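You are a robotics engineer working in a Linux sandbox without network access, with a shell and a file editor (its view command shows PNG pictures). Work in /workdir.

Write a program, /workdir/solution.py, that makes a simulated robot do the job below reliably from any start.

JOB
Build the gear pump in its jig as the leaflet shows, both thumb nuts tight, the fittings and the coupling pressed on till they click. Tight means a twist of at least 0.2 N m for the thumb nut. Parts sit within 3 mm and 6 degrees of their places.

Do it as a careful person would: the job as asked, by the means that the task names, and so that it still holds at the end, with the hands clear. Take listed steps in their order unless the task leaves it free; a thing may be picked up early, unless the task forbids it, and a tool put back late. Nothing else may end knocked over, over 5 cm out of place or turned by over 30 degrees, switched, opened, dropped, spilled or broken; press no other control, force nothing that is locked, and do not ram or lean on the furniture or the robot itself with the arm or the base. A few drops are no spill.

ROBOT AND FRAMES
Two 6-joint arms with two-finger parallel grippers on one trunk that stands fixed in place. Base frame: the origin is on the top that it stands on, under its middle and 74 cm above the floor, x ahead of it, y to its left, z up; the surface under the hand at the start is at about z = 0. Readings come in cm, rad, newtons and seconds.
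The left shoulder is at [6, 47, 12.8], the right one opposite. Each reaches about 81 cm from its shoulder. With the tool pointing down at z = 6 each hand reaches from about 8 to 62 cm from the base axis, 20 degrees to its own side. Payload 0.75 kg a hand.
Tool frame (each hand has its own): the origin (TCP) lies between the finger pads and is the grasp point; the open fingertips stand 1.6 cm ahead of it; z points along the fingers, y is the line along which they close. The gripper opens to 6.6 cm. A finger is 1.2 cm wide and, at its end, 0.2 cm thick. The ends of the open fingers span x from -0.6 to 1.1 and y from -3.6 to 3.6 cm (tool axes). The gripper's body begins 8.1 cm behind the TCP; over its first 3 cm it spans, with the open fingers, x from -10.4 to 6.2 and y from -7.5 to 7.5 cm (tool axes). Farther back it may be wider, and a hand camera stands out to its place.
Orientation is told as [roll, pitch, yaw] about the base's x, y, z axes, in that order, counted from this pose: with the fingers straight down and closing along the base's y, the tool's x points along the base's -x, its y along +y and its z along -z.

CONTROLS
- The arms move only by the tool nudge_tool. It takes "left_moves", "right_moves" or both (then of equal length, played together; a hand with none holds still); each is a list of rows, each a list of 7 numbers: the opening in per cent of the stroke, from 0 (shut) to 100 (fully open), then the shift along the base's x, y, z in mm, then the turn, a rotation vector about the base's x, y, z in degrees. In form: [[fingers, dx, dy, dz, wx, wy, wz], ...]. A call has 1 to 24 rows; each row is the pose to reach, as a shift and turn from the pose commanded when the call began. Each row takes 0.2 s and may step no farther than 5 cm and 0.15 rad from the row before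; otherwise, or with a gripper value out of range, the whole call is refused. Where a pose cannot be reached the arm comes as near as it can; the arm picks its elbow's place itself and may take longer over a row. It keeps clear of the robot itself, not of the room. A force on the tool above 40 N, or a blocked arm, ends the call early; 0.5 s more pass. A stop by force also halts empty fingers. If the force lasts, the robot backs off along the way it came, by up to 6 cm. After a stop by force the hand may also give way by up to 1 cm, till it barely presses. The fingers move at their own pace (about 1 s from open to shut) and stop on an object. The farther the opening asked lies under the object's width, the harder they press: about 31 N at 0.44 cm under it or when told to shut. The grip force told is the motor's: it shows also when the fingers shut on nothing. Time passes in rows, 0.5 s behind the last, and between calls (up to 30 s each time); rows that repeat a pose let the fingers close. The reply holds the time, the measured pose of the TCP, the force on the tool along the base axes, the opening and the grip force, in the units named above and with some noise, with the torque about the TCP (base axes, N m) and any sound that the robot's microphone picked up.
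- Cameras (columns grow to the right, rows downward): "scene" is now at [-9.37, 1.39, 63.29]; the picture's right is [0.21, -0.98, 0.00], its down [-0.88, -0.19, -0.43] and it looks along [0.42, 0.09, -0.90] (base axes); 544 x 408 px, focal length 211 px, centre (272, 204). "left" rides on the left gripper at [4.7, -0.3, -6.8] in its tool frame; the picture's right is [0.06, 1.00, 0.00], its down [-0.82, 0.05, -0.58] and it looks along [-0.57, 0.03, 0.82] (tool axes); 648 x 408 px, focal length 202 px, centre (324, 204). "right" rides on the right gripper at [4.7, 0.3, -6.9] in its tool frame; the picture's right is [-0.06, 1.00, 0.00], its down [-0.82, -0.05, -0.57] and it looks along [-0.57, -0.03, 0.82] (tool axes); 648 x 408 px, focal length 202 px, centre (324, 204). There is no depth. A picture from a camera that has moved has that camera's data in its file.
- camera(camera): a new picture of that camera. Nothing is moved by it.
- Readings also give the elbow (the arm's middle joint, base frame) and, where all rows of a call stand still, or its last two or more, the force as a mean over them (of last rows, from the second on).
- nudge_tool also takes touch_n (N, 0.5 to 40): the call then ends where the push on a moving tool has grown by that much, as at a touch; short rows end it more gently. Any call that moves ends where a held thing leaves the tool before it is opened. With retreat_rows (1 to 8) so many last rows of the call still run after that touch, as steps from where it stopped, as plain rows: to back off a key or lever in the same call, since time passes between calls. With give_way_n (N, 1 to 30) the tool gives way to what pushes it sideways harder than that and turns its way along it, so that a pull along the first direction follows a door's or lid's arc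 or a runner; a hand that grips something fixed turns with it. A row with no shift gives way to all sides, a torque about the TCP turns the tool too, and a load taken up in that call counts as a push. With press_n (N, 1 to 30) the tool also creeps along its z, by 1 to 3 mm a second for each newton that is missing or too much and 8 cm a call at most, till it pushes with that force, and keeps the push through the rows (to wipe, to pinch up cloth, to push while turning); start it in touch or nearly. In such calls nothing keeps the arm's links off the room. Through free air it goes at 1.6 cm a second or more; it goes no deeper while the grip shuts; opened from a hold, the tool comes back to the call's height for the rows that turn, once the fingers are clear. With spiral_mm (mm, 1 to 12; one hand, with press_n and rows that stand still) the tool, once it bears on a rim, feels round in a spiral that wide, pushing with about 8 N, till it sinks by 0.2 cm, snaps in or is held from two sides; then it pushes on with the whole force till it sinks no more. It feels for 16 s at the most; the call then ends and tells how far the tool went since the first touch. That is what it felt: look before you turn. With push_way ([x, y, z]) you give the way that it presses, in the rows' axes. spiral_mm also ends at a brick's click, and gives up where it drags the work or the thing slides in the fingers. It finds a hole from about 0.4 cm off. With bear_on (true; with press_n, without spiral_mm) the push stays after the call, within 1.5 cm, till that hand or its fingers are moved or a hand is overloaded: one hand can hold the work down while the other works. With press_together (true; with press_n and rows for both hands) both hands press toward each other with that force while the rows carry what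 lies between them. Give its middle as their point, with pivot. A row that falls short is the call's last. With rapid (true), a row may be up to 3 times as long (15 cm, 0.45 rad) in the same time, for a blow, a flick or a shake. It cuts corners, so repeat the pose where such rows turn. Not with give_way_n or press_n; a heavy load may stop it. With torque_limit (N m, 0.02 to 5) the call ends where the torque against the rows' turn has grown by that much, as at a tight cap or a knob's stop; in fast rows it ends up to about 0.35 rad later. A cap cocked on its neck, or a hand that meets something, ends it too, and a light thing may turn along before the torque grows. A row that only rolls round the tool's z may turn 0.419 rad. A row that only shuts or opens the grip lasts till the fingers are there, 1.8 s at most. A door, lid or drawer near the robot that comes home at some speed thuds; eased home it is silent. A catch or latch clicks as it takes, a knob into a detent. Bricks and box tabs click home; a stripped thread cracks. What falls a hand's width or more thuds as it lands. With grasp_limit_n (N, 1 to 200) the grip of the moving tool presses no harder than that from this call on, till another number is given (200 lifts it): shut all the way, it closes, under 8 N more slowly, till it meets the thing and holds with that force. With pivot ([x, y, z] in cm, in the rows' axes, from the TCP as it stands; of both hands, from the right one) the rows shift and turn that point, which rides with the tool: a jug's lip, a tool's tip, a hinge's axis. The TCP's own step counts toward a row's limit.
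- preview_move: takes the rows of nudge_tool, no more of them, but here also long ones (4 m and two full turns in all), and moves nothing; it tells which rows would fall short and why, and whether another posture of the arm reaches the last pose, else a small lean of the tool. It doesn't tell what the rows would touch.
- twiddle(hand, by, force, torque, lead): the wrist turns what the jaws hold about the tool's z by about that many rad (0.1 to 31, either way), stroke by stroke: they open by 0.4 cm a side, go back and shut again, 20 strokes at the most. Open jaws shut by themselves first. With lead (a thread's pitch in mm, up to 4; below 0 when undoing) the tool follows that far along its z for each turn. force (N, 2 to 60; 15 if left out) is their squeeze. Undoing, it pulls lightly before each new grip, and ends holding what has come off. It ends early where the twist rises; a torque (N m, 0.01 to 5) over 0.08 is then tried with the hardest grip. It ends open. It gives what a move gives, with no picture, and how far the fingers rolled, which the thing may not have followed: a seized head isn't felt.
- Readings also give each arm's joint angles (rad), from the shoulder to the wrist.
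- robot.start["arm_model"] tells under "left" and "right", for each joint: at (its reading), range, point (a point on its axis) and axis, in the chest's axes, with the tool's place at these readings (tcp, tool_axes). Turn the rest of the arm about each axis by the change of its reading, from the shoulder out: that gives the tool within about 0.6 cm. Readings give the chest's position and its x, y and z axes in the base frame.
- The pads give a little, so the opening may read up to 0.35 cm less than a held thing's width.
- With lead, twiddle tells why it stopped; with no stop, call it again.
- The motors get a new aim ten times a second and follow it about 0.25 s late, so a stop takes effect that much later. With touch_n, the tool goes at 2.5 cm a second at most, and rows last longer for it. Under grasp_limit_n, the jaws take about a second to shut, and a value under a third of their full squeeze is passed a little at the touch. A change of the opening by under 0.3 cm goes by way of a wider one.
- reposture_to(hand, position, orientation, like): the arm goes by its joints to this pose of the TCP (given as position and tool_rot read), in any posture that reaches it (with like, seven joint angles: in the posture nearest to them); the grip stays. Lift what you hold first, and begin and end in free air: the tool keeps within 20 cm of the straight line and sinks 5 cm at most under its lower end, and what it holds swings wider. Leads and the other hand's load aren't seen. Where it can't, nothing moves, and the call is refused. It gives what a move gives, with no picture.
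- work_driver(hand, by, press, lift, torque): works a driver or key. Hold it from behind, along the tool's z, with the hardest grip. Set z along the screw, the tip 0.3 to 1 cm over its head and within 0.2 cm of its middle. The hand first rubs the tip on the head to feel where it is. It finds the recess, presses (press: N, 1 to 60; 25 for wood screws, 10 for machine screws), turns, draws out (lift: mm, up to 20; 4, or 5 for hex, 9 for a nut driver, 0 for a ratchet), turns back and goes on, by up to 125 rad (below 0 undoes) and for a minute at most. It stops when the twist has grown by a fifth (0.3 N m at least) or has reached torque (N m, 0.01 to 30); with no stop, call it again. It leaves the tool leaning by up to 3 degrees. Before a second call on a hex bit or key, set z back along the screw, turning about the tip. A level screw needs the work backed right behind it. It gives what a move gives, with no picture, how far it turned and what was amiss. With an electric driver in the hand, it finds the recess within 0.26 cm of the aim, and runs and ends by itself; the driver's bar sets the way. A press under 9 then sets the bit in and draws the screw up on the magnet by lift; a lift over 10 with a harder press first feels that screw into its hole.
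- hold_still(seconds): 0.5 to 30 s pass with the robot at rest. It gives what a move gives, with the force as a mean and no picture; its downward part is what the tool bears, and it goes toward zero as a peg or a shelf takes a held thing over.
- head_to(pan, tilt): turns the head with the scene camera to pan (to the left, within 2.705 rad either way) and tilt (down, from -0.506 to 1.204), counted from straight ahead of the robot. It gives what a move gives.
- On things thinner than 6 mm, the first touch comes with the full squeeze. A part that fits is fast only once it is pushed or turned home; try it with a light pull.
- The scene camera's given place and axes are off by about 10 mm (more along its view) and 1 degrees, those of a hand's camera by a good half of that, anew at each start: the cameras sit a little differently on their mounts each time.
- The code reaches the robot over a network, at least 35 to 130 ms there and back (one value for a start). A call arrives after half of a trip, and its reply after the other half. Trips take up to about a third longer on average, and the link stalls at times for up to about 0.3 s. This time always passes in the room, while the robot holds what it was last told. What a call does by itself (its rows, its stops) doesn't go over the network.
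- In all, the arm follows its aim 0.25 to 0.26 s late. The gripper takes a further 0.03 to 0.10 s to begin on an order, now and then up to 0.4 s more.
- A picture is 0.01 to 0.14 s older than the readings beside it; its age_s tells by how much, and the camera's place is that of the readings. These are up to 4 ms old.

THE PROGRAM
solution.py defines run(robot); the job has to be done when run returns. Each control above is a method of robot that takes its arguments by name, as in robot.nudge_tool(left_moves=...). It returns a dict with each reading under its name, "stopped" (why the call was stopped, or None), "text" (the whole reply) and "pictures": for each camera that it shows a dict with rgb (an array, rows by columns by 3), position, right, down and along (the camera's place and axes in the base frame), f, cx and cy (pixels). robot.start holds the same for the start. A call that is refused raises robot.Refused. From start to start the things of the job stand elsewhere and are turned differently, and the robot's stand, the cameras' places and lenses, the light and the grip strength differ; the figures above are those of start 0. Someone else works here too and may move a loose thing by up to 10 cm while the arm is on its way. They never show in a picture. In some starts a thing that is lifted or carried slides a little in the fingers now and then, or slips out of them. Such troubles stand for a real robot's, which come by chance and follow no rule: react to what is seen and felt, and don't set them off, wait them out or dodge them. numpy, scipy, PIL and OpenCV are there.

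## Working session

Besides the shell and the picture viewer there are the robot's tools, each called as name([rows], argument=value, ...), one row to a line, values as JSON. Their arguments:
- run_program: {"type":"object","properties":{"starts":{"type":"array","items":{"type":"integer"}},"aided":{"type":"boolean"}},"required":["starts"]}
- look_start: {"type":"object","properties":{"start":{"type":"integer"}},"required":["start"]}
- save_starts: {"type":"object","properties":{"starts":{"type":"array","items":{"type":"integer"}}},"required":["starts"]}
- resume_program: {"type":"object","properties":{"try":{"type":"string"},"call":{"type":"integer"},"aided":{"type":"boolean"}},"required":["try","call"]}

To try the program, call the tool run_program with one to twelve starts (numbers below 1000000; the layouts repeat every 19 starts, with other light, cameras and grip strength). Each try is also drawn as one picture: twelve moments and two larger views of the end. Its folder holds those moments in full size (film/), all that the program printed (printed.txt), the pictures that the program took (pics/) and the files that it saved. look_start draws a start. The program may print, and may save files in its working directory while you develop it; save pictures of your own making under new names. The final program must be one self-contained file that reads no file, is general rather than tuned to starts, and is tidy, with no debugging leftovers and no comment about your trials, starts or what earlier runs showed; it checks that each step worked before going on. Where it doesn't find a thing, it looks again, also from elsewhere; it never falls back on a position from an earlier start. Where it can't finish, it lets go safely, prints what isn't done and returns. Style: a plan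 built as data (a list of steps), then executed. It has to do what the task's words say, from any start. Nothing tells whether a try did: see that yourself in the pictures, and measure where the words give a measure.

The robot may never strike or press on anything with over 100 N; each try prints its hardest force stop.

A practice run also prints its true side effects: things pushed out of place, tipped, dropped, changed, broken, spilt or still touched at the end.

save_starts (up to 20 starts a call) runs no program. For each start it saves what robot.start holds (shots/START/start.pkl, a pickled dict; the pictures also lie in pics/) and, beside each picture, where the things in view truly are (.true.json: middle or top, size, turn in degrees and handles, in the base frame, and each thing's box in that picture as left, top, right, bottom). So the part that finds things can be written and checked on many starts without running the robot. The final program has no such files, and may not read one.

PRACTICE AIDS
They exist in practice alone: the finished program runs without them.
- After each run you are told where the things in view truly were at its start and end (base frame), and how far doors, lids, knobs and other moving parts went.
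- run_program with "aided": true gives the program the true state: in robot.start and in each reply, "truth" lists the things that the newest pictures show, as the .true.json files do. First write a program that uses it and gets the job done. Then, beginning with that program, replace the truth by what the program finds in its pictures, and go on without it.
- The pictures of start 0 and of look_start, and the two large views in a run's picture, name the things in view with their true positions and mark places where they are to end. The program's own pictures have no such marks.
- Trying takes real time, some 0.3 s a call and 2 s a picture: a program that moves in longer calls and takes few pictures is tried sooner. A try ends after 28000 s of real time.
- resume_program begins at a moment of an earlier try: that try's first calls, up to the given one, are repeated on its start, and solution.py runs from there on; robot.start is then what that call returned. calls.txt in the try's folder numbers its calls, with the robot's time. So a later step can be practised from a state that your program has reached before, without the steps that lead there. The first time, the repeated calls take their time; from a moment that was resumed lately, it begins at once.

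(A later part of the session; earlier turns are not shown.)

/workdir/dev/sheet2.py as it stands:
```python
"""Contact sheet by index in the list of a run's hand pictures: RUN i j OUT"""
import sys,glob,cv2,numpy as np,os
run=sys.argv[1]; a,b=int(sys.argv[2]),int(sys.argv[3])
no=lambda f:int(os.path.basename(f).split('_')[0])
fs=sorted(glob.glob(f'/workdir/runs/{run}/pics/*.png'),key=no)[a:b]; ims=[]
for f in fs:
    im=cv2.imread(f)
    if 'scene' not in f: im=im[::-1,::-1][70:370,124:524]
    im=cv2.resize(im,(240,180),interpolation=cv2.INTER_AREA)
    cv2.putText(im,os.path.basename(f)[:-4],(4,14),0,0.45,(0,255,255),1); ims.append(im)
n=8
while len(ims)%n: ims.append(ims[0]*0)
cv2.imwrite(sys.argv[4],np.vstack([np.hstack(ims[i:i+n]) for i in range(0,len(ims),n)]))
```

View /workdir/tmp/s122.png

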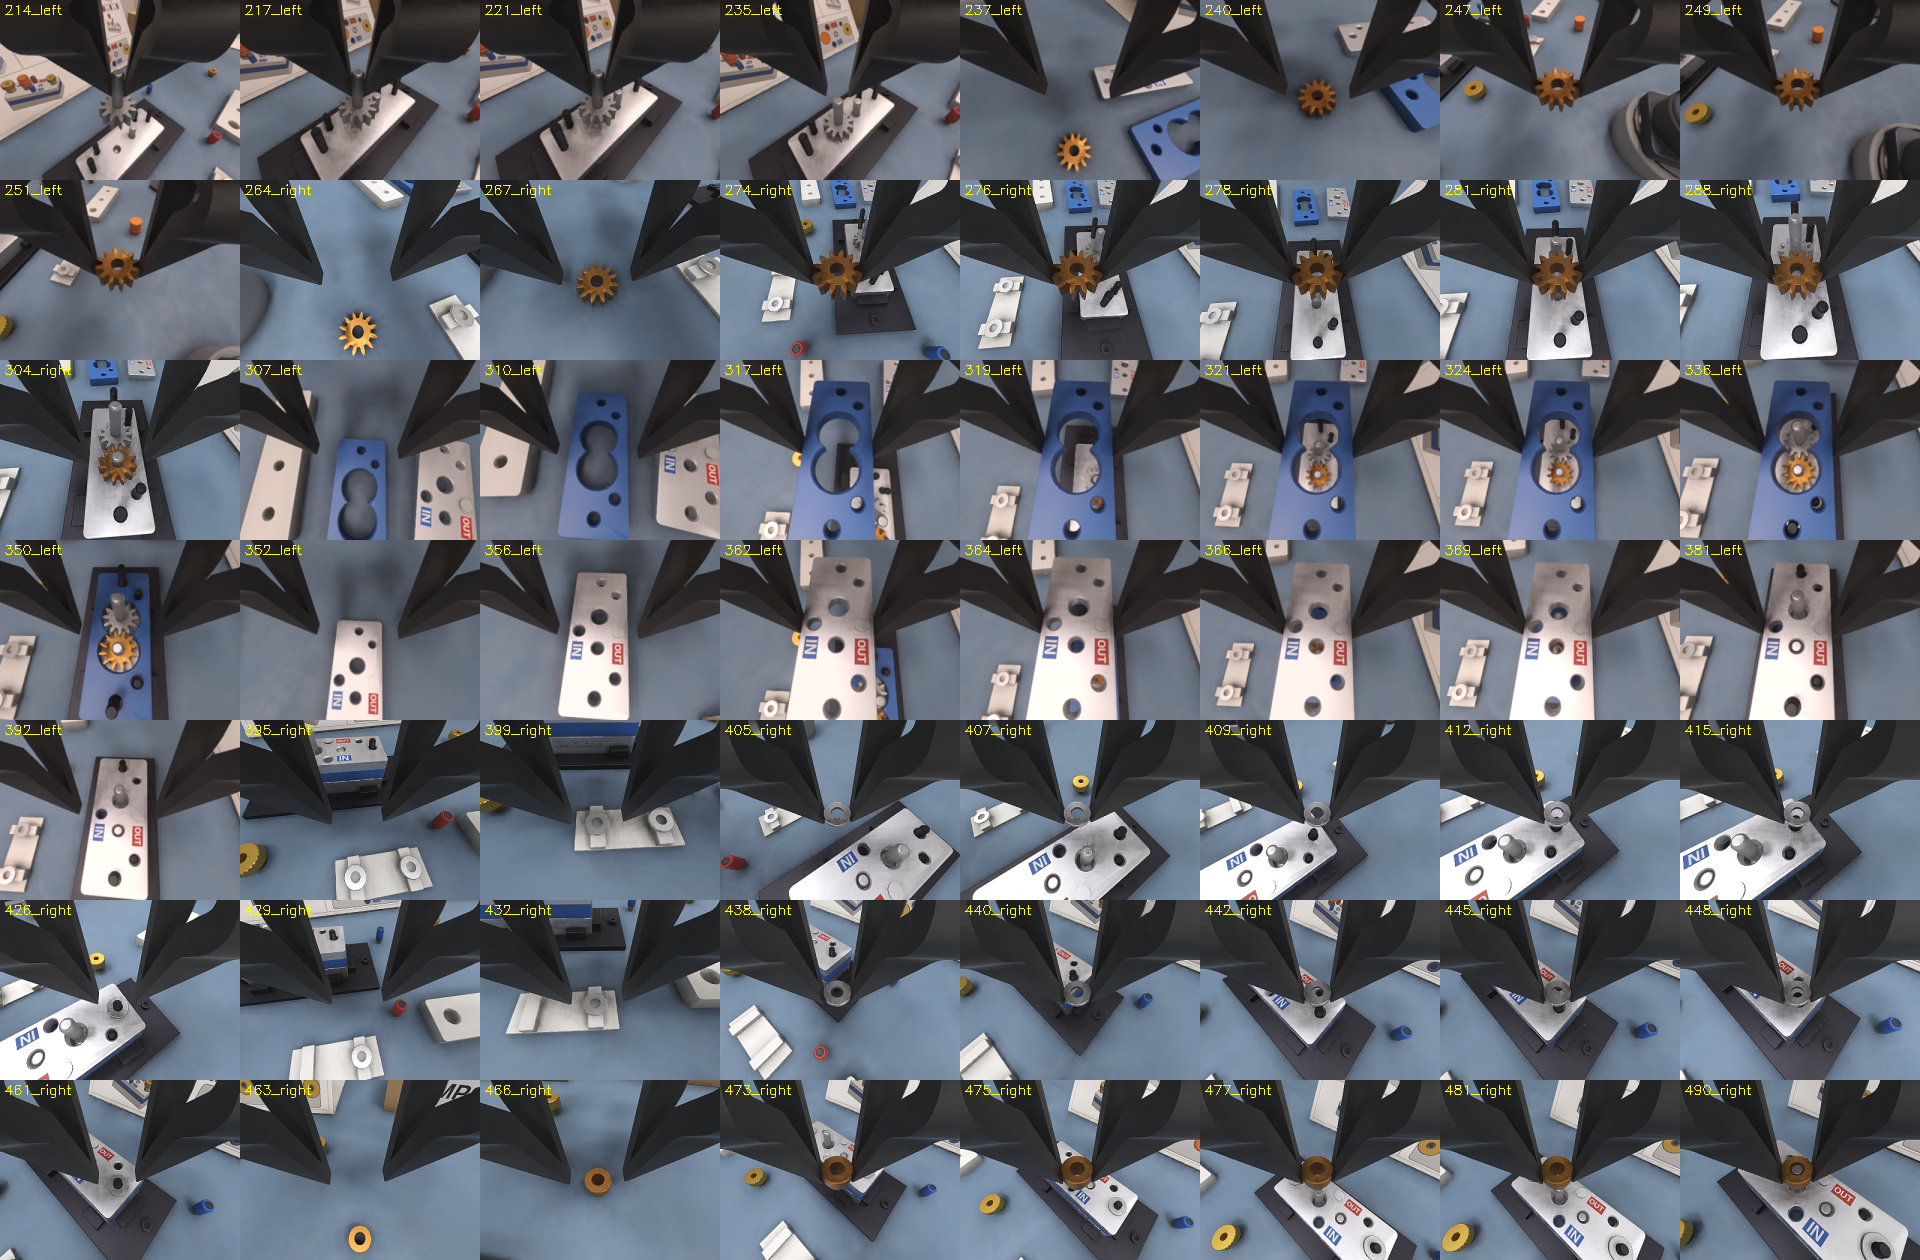

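View /workdir/tmp/s125.png

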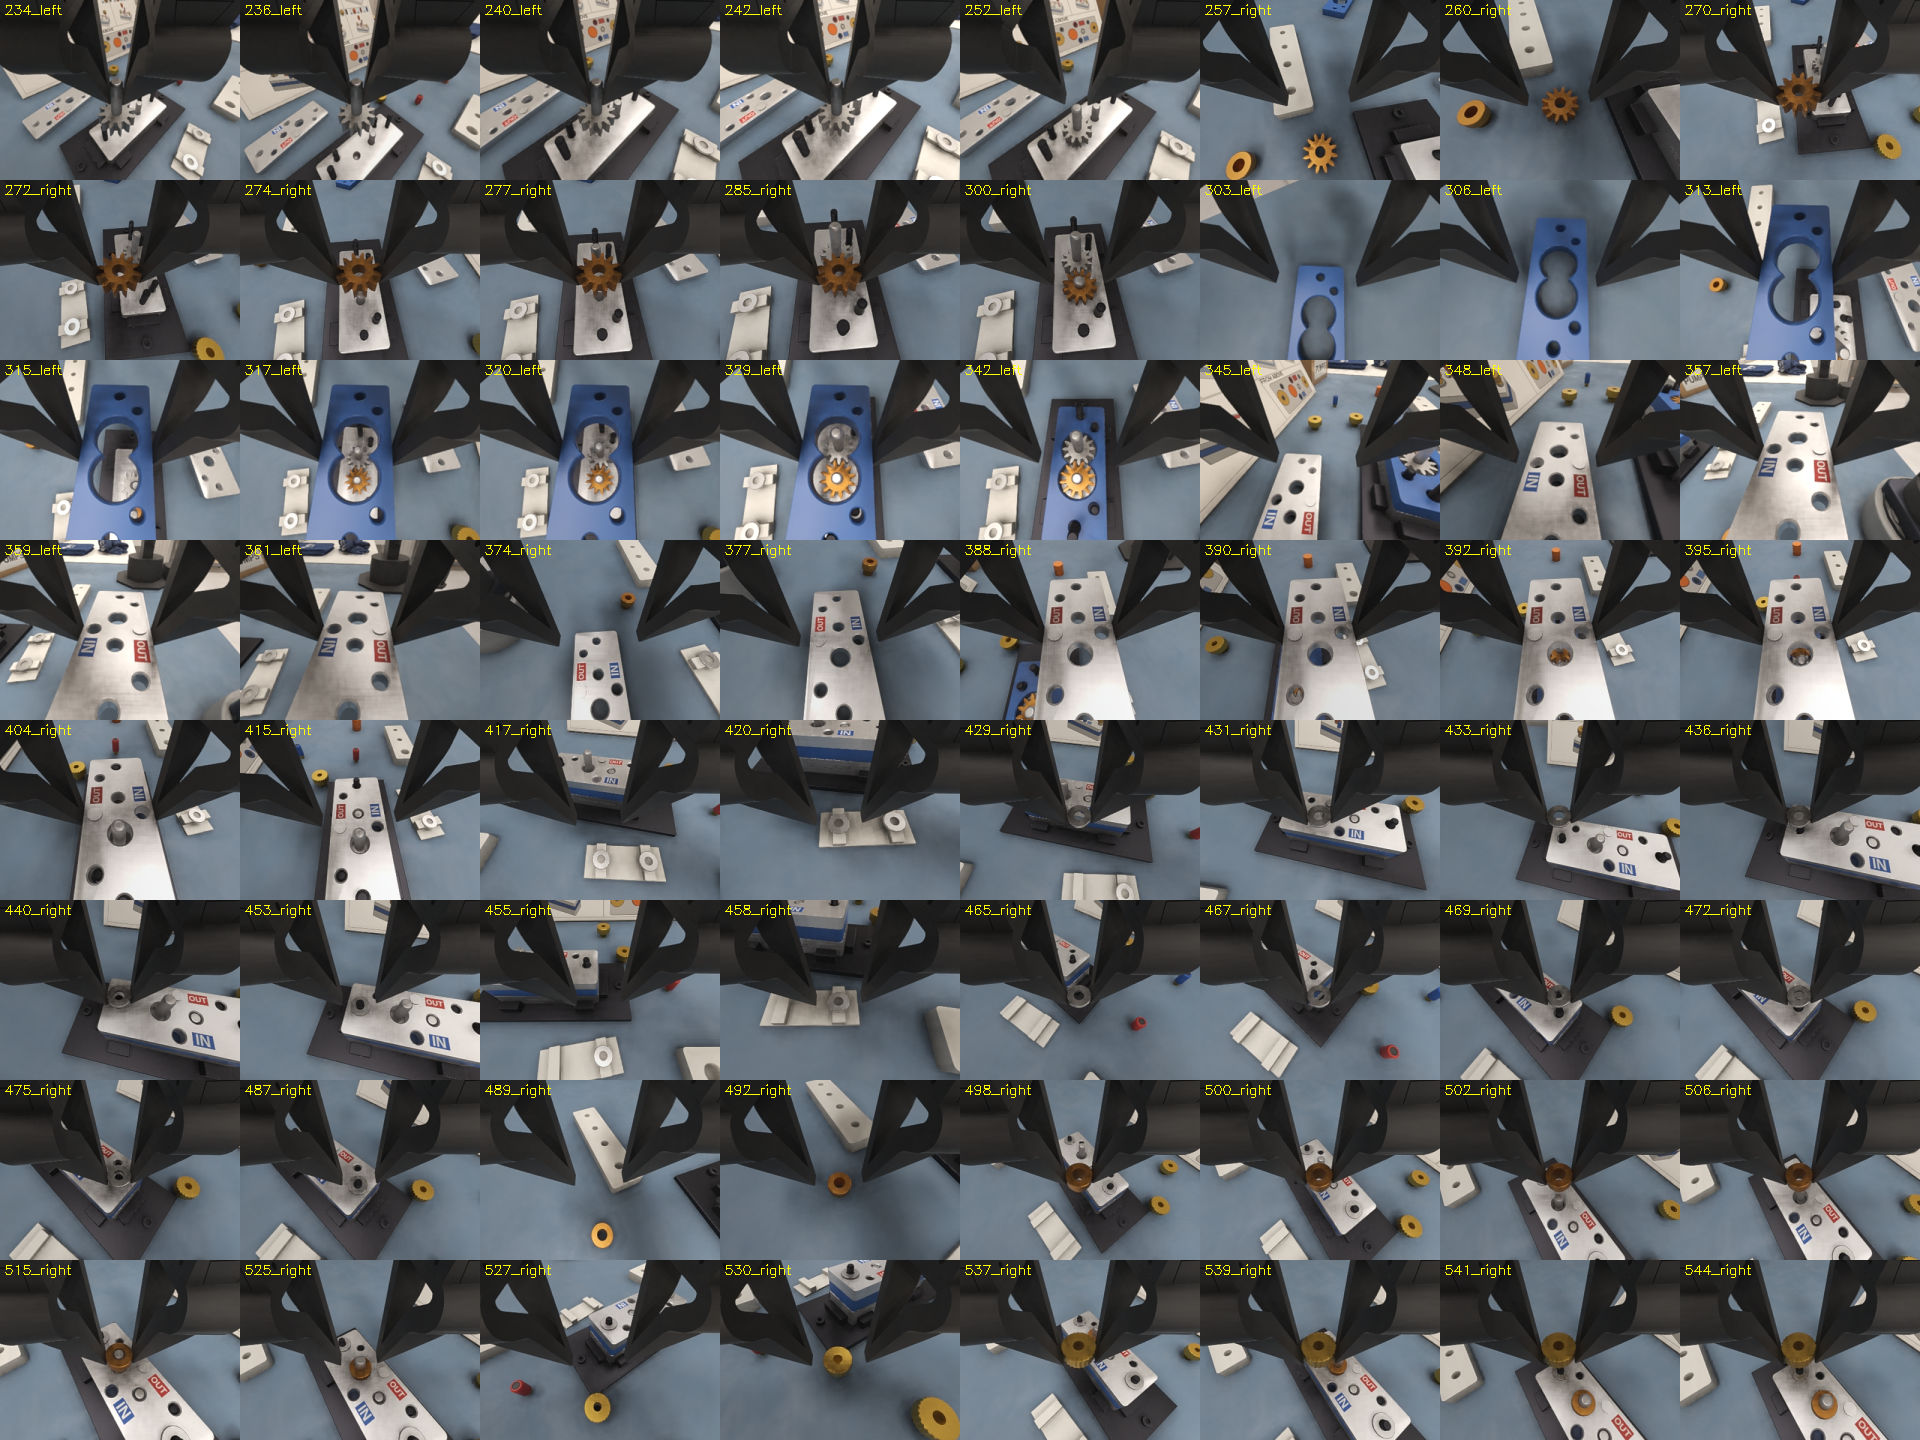

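View /workdir/tmp/s126.png

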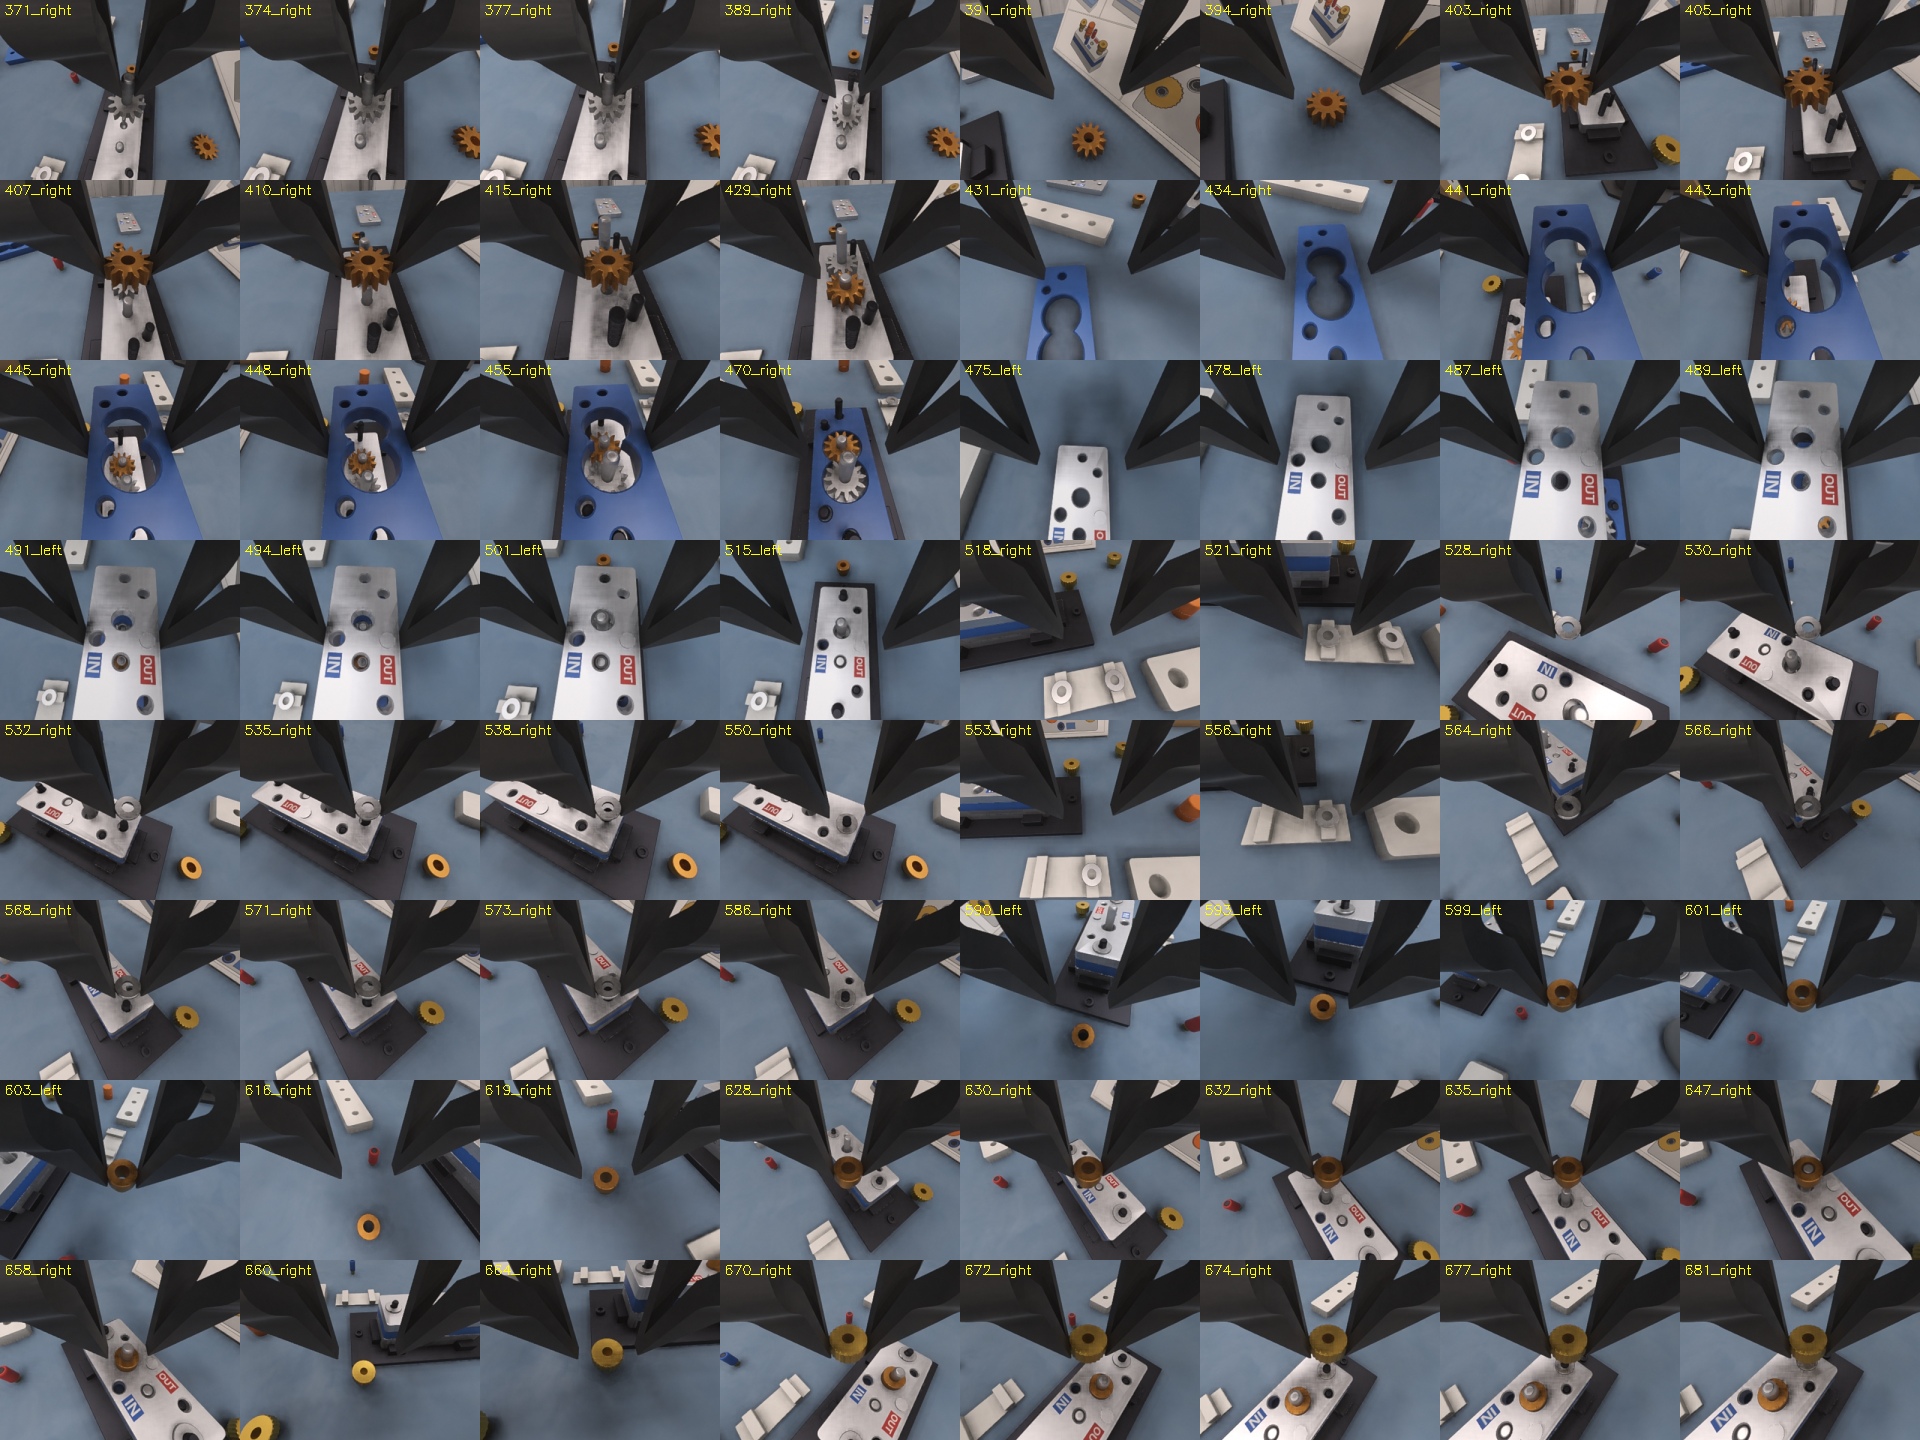

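View /workdir/tmp/s128.png

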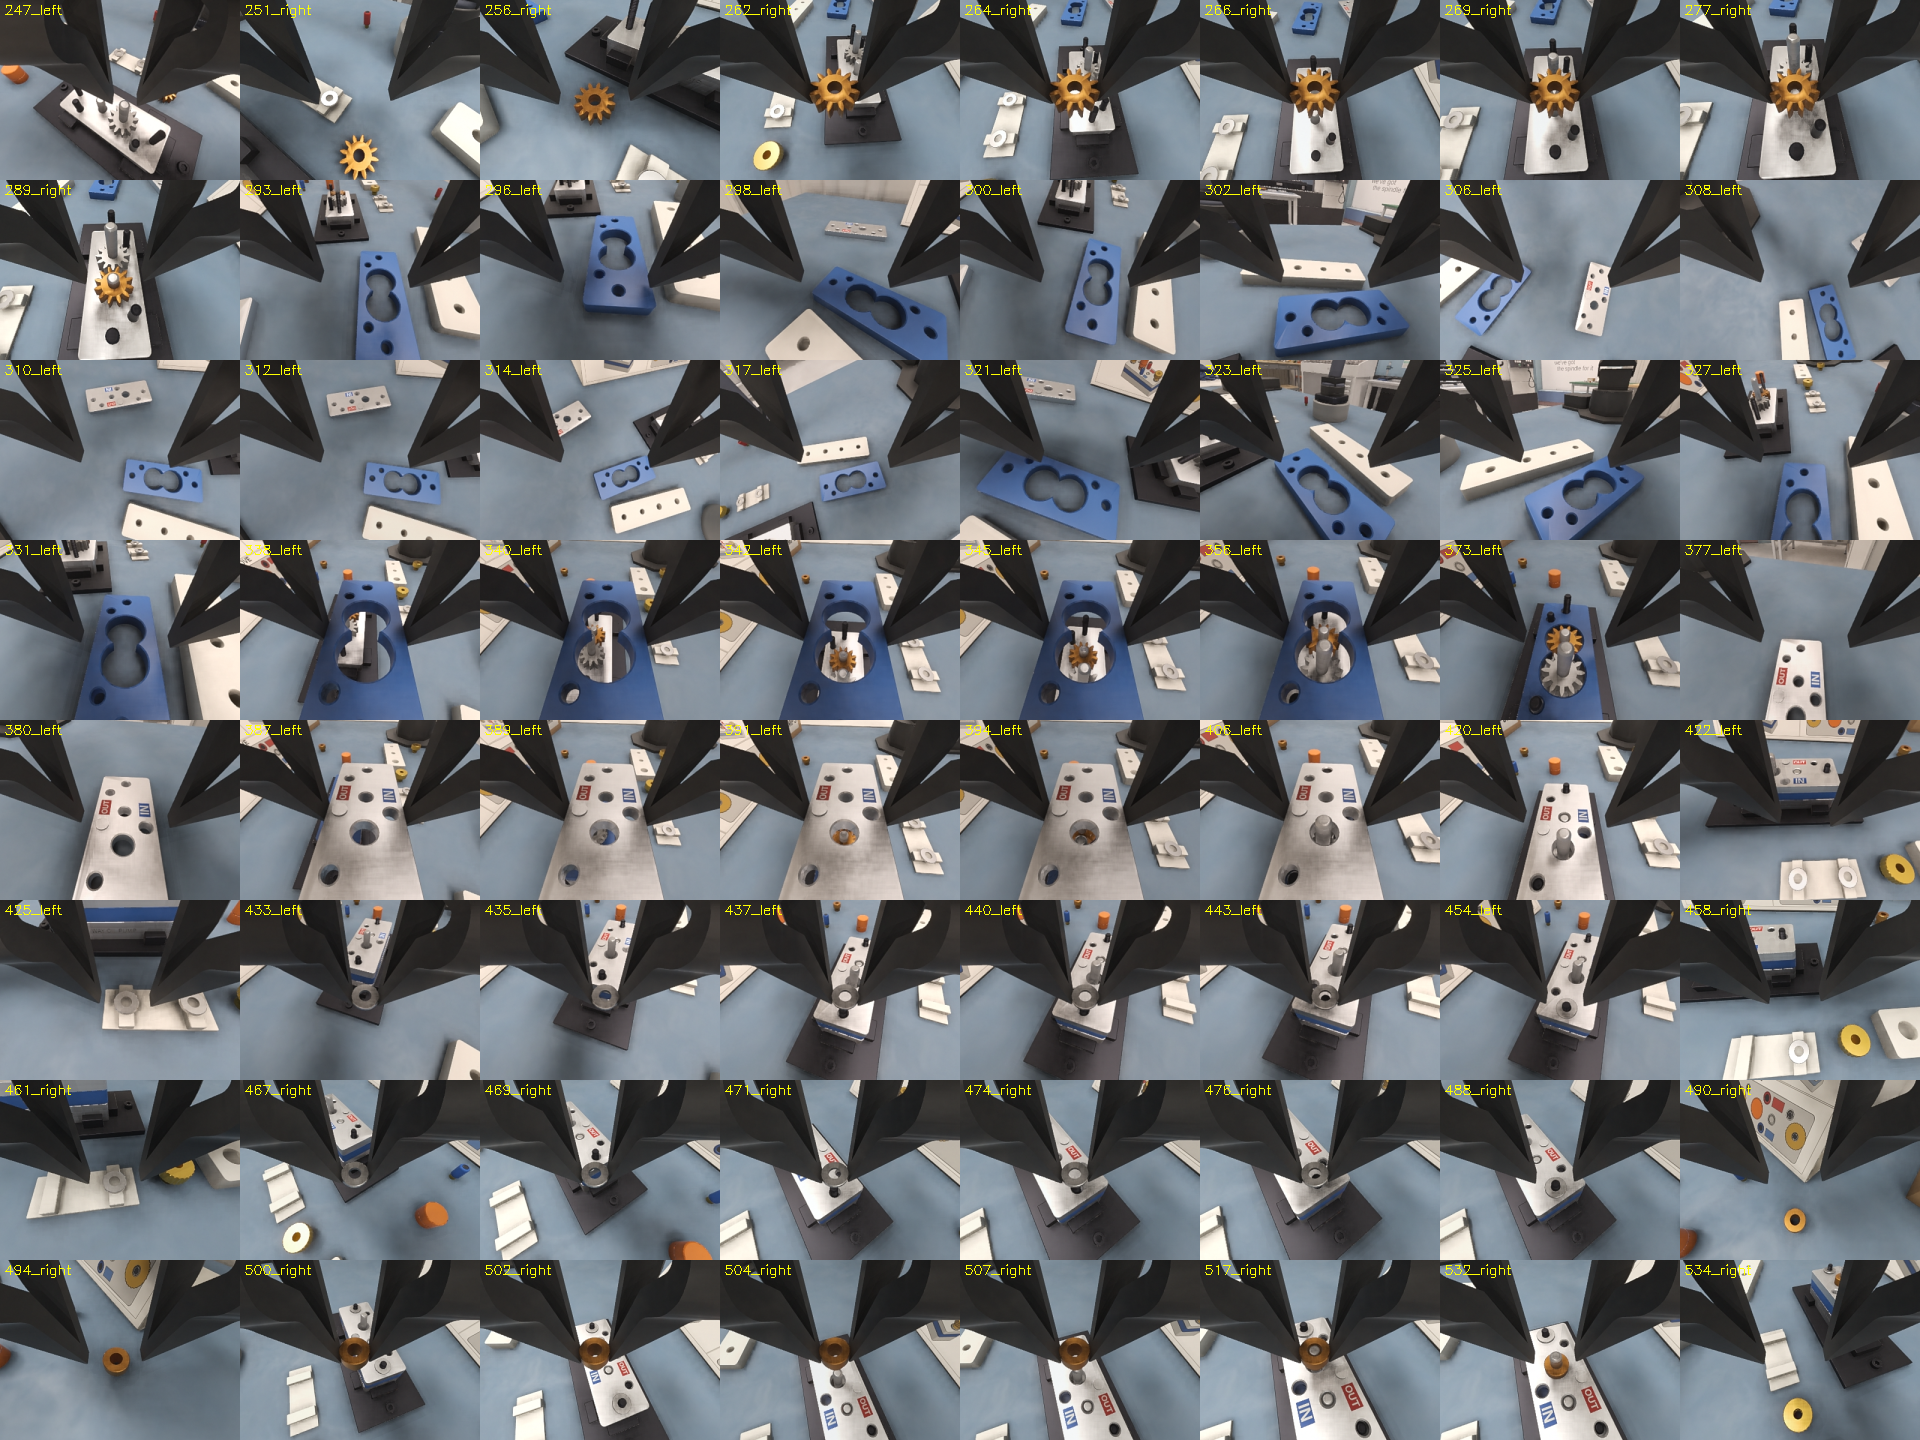

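```bash
cd /workdir && ./py dev/sheet2.py 050_start129 100 132 tmp/s129.png; ./py dev/sheet2.py 050_start126 50 106 tmp/s126a.png
```

```text
(no output)
```

View /workdir/tmp/s129.png

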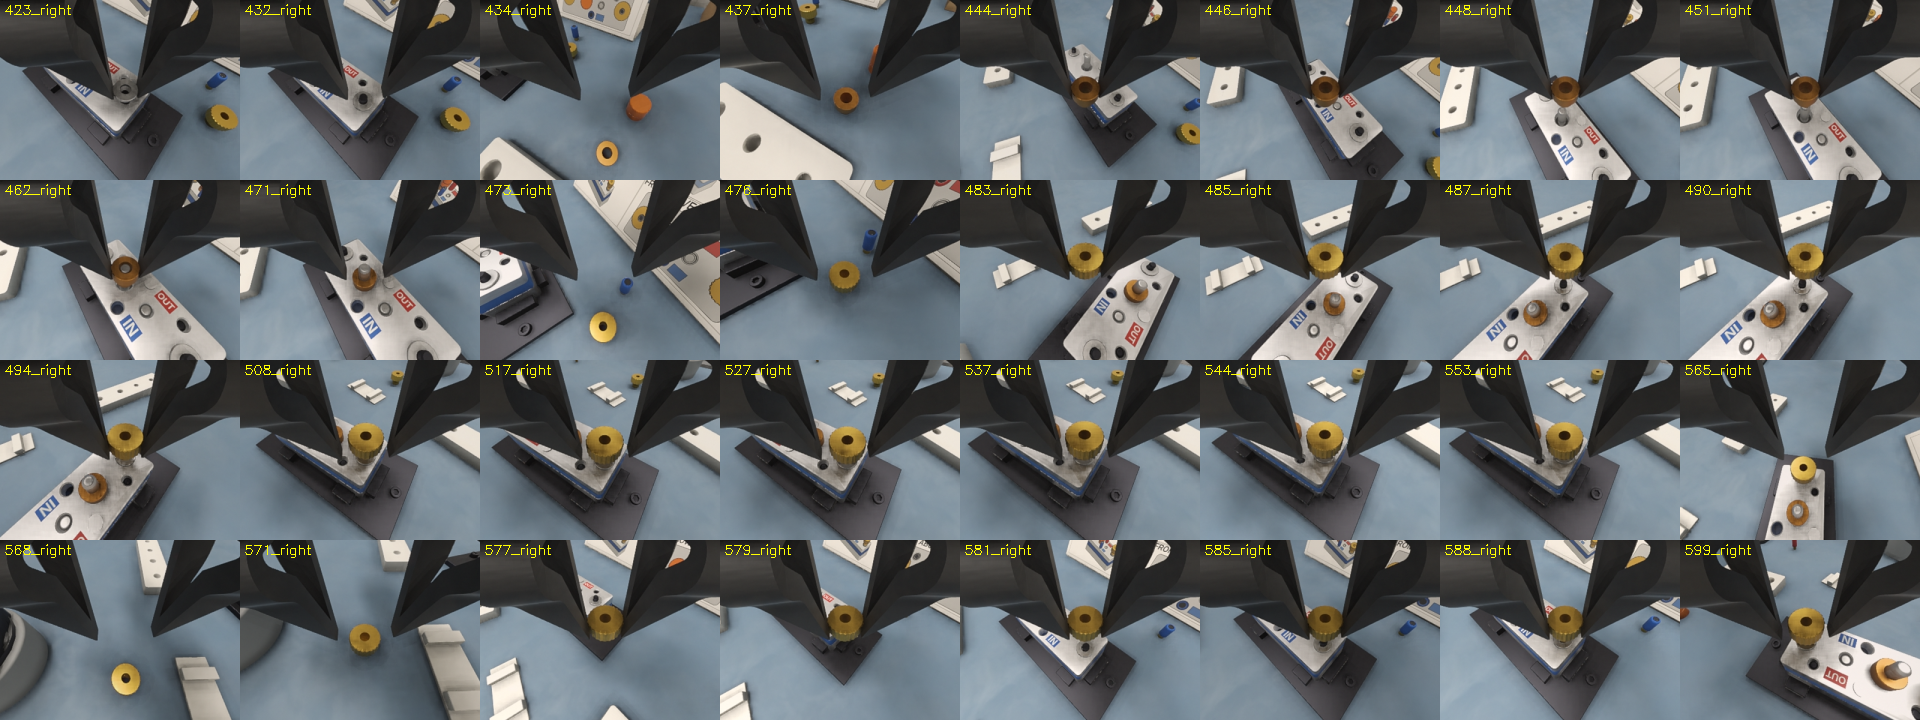

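View /workdir/tmp/s126a.png

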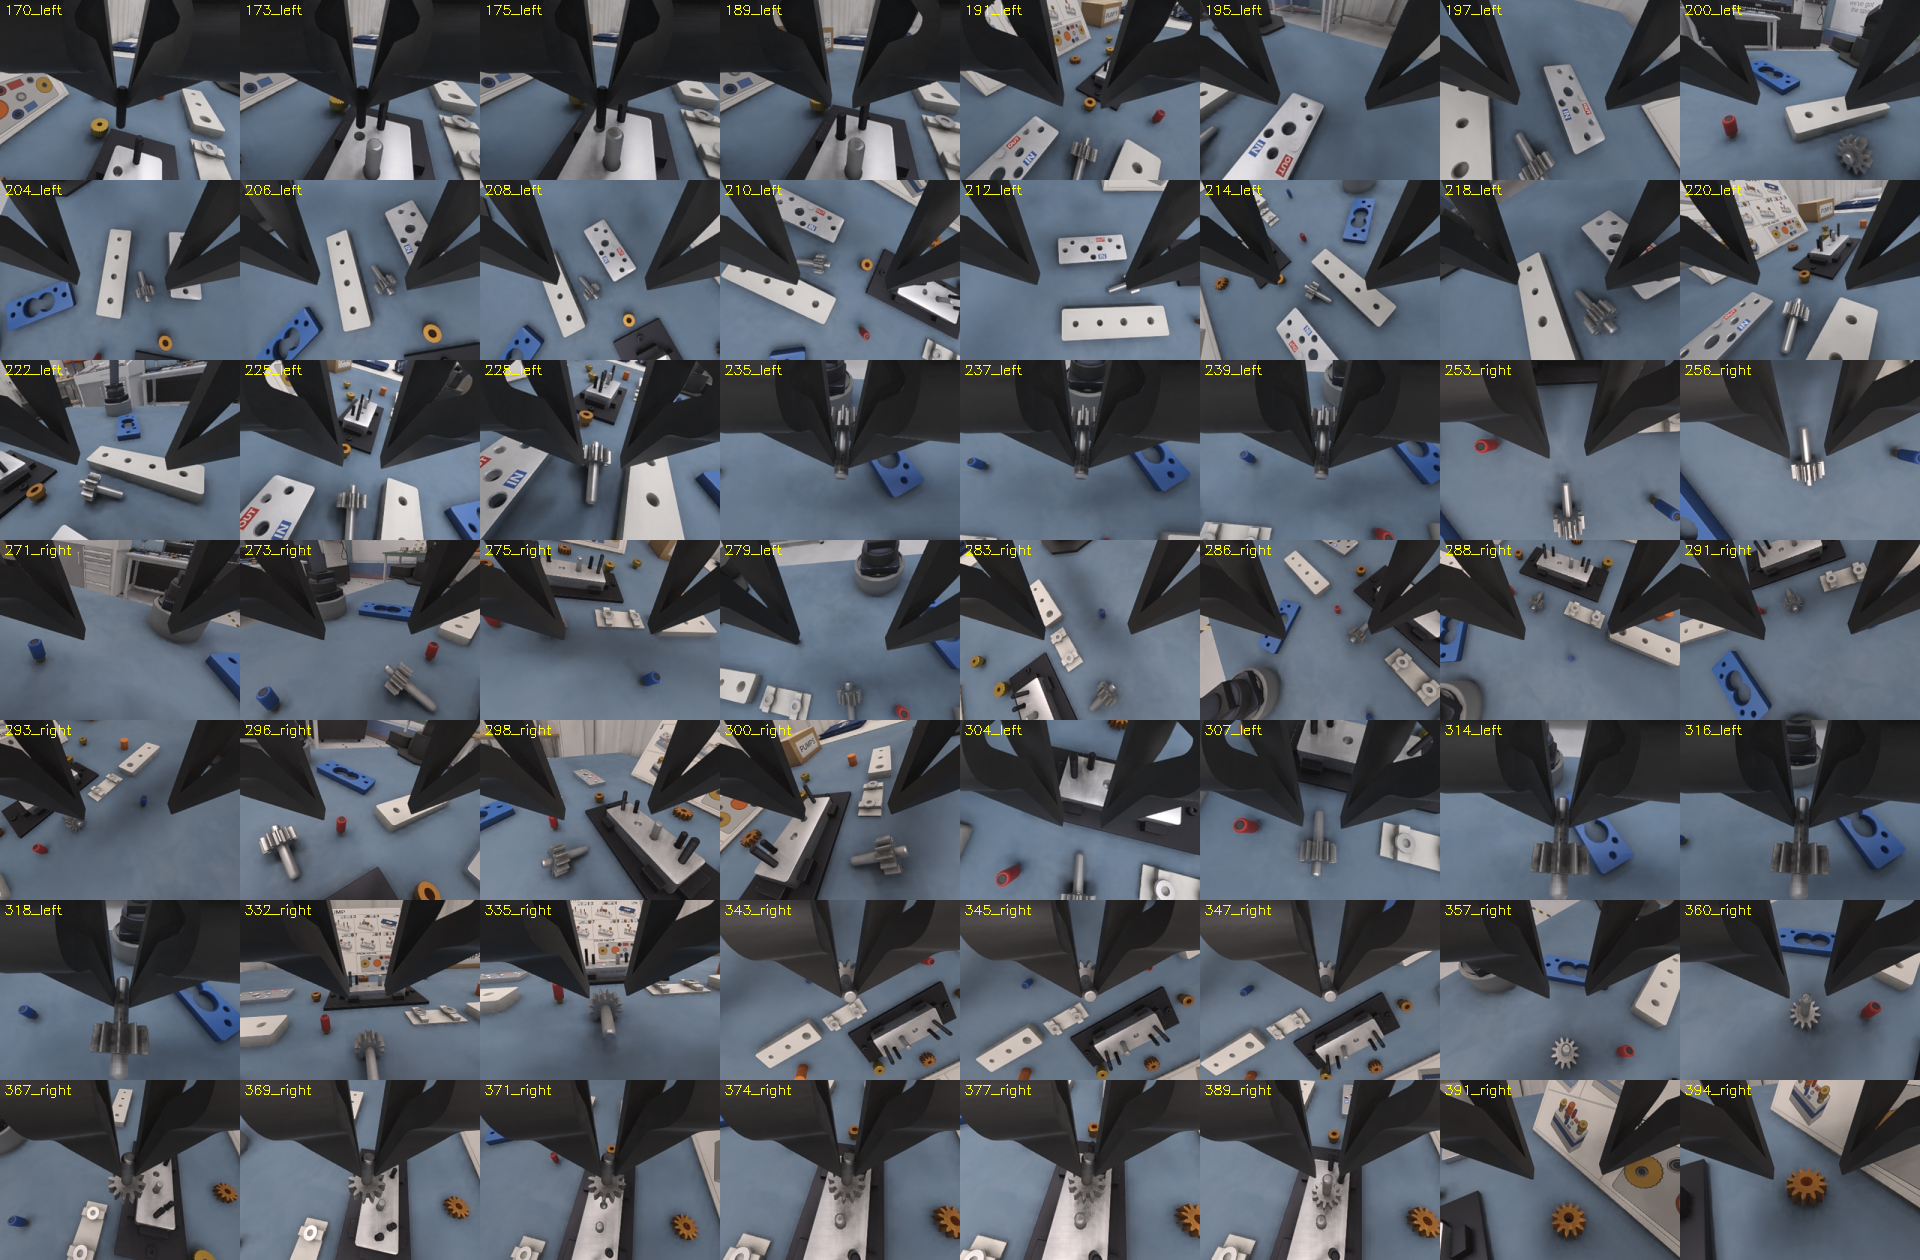

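```bash
cd /workdir && cat > dev/sheet3.py <<'E'
import sys,glob,cv2,numpy as np,os
run=sys.argv[1]; a,b=int(sys.argv[2]),int(sys.argv[3])
no=lambda f:int(os.path.basename(f).split('_')[0])
fs=sorted(glob.glob(f'/workdir/runs/{run}/pics/*.png'),key=no)[a:b]; ims=[]
for f in fs:
    im=cv2.imread(f)
    if 'scene' not in f: im=im[::-1,::-1]
    im=cv2.resize(im,(320,202),interpolation=cv2.INTER_AREA)
    cv2.putText(im,os.path.basename(f)[:-4],(4,14),0,0.45,(0,255,255),1); ims.append(im)
n=6
while len(ims)%n: ims.append(ims[0]*0)
cv2.imwrite(sys.argv[4],np.vstack([np.hstack(ims[i:i+n]) for i in range(0,len(ims),n)]))
E
./py dev/sheet3.py 050_start126 14 56 tmp/s126b.png
```

```text
(no output)
```

View /workdir/tmp/s126b.png

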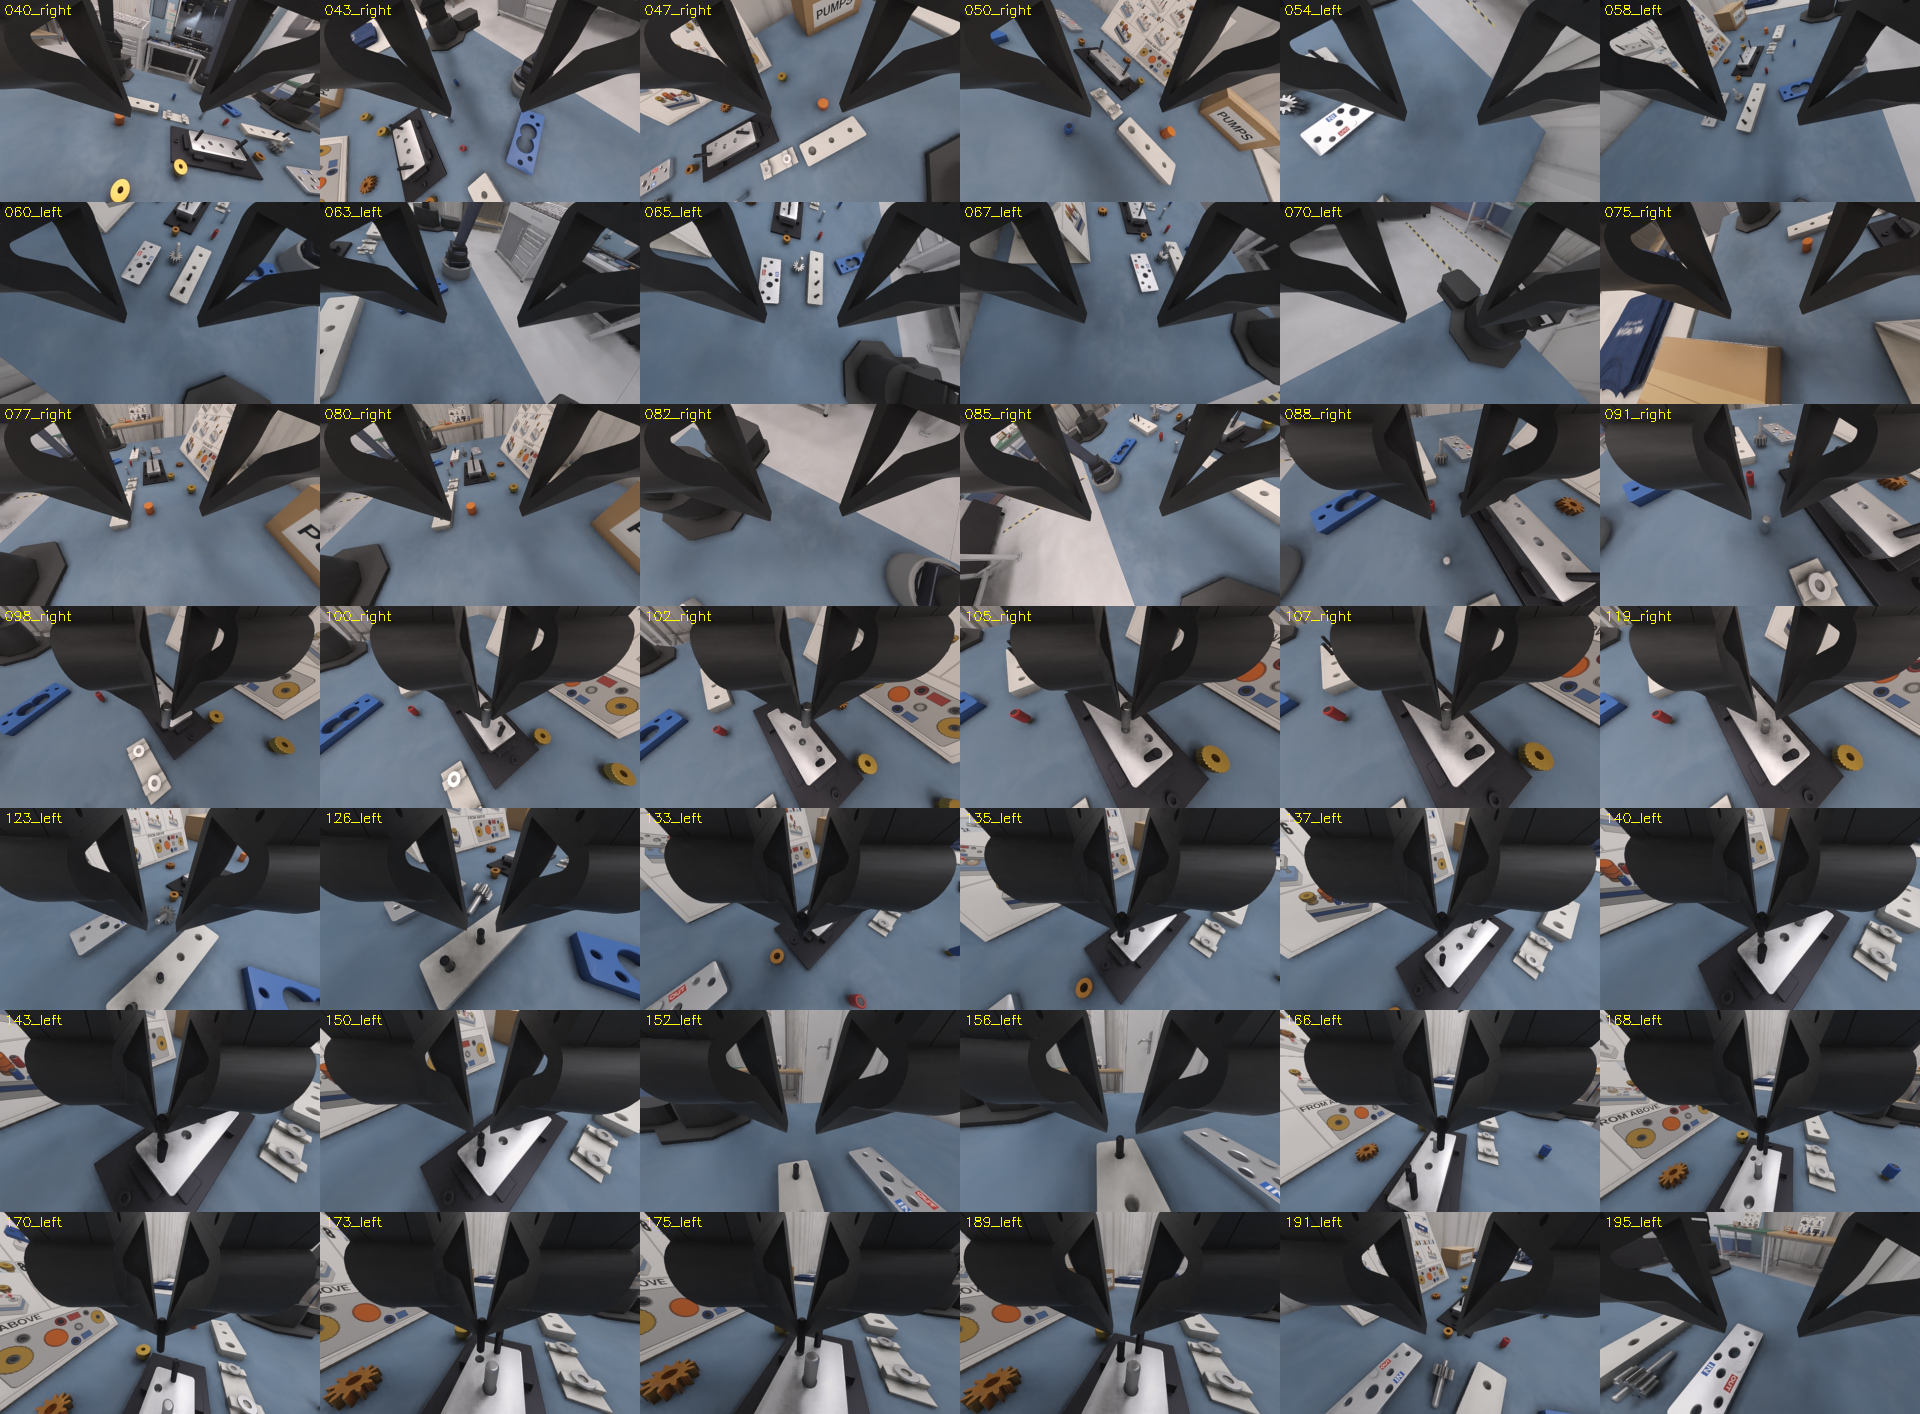

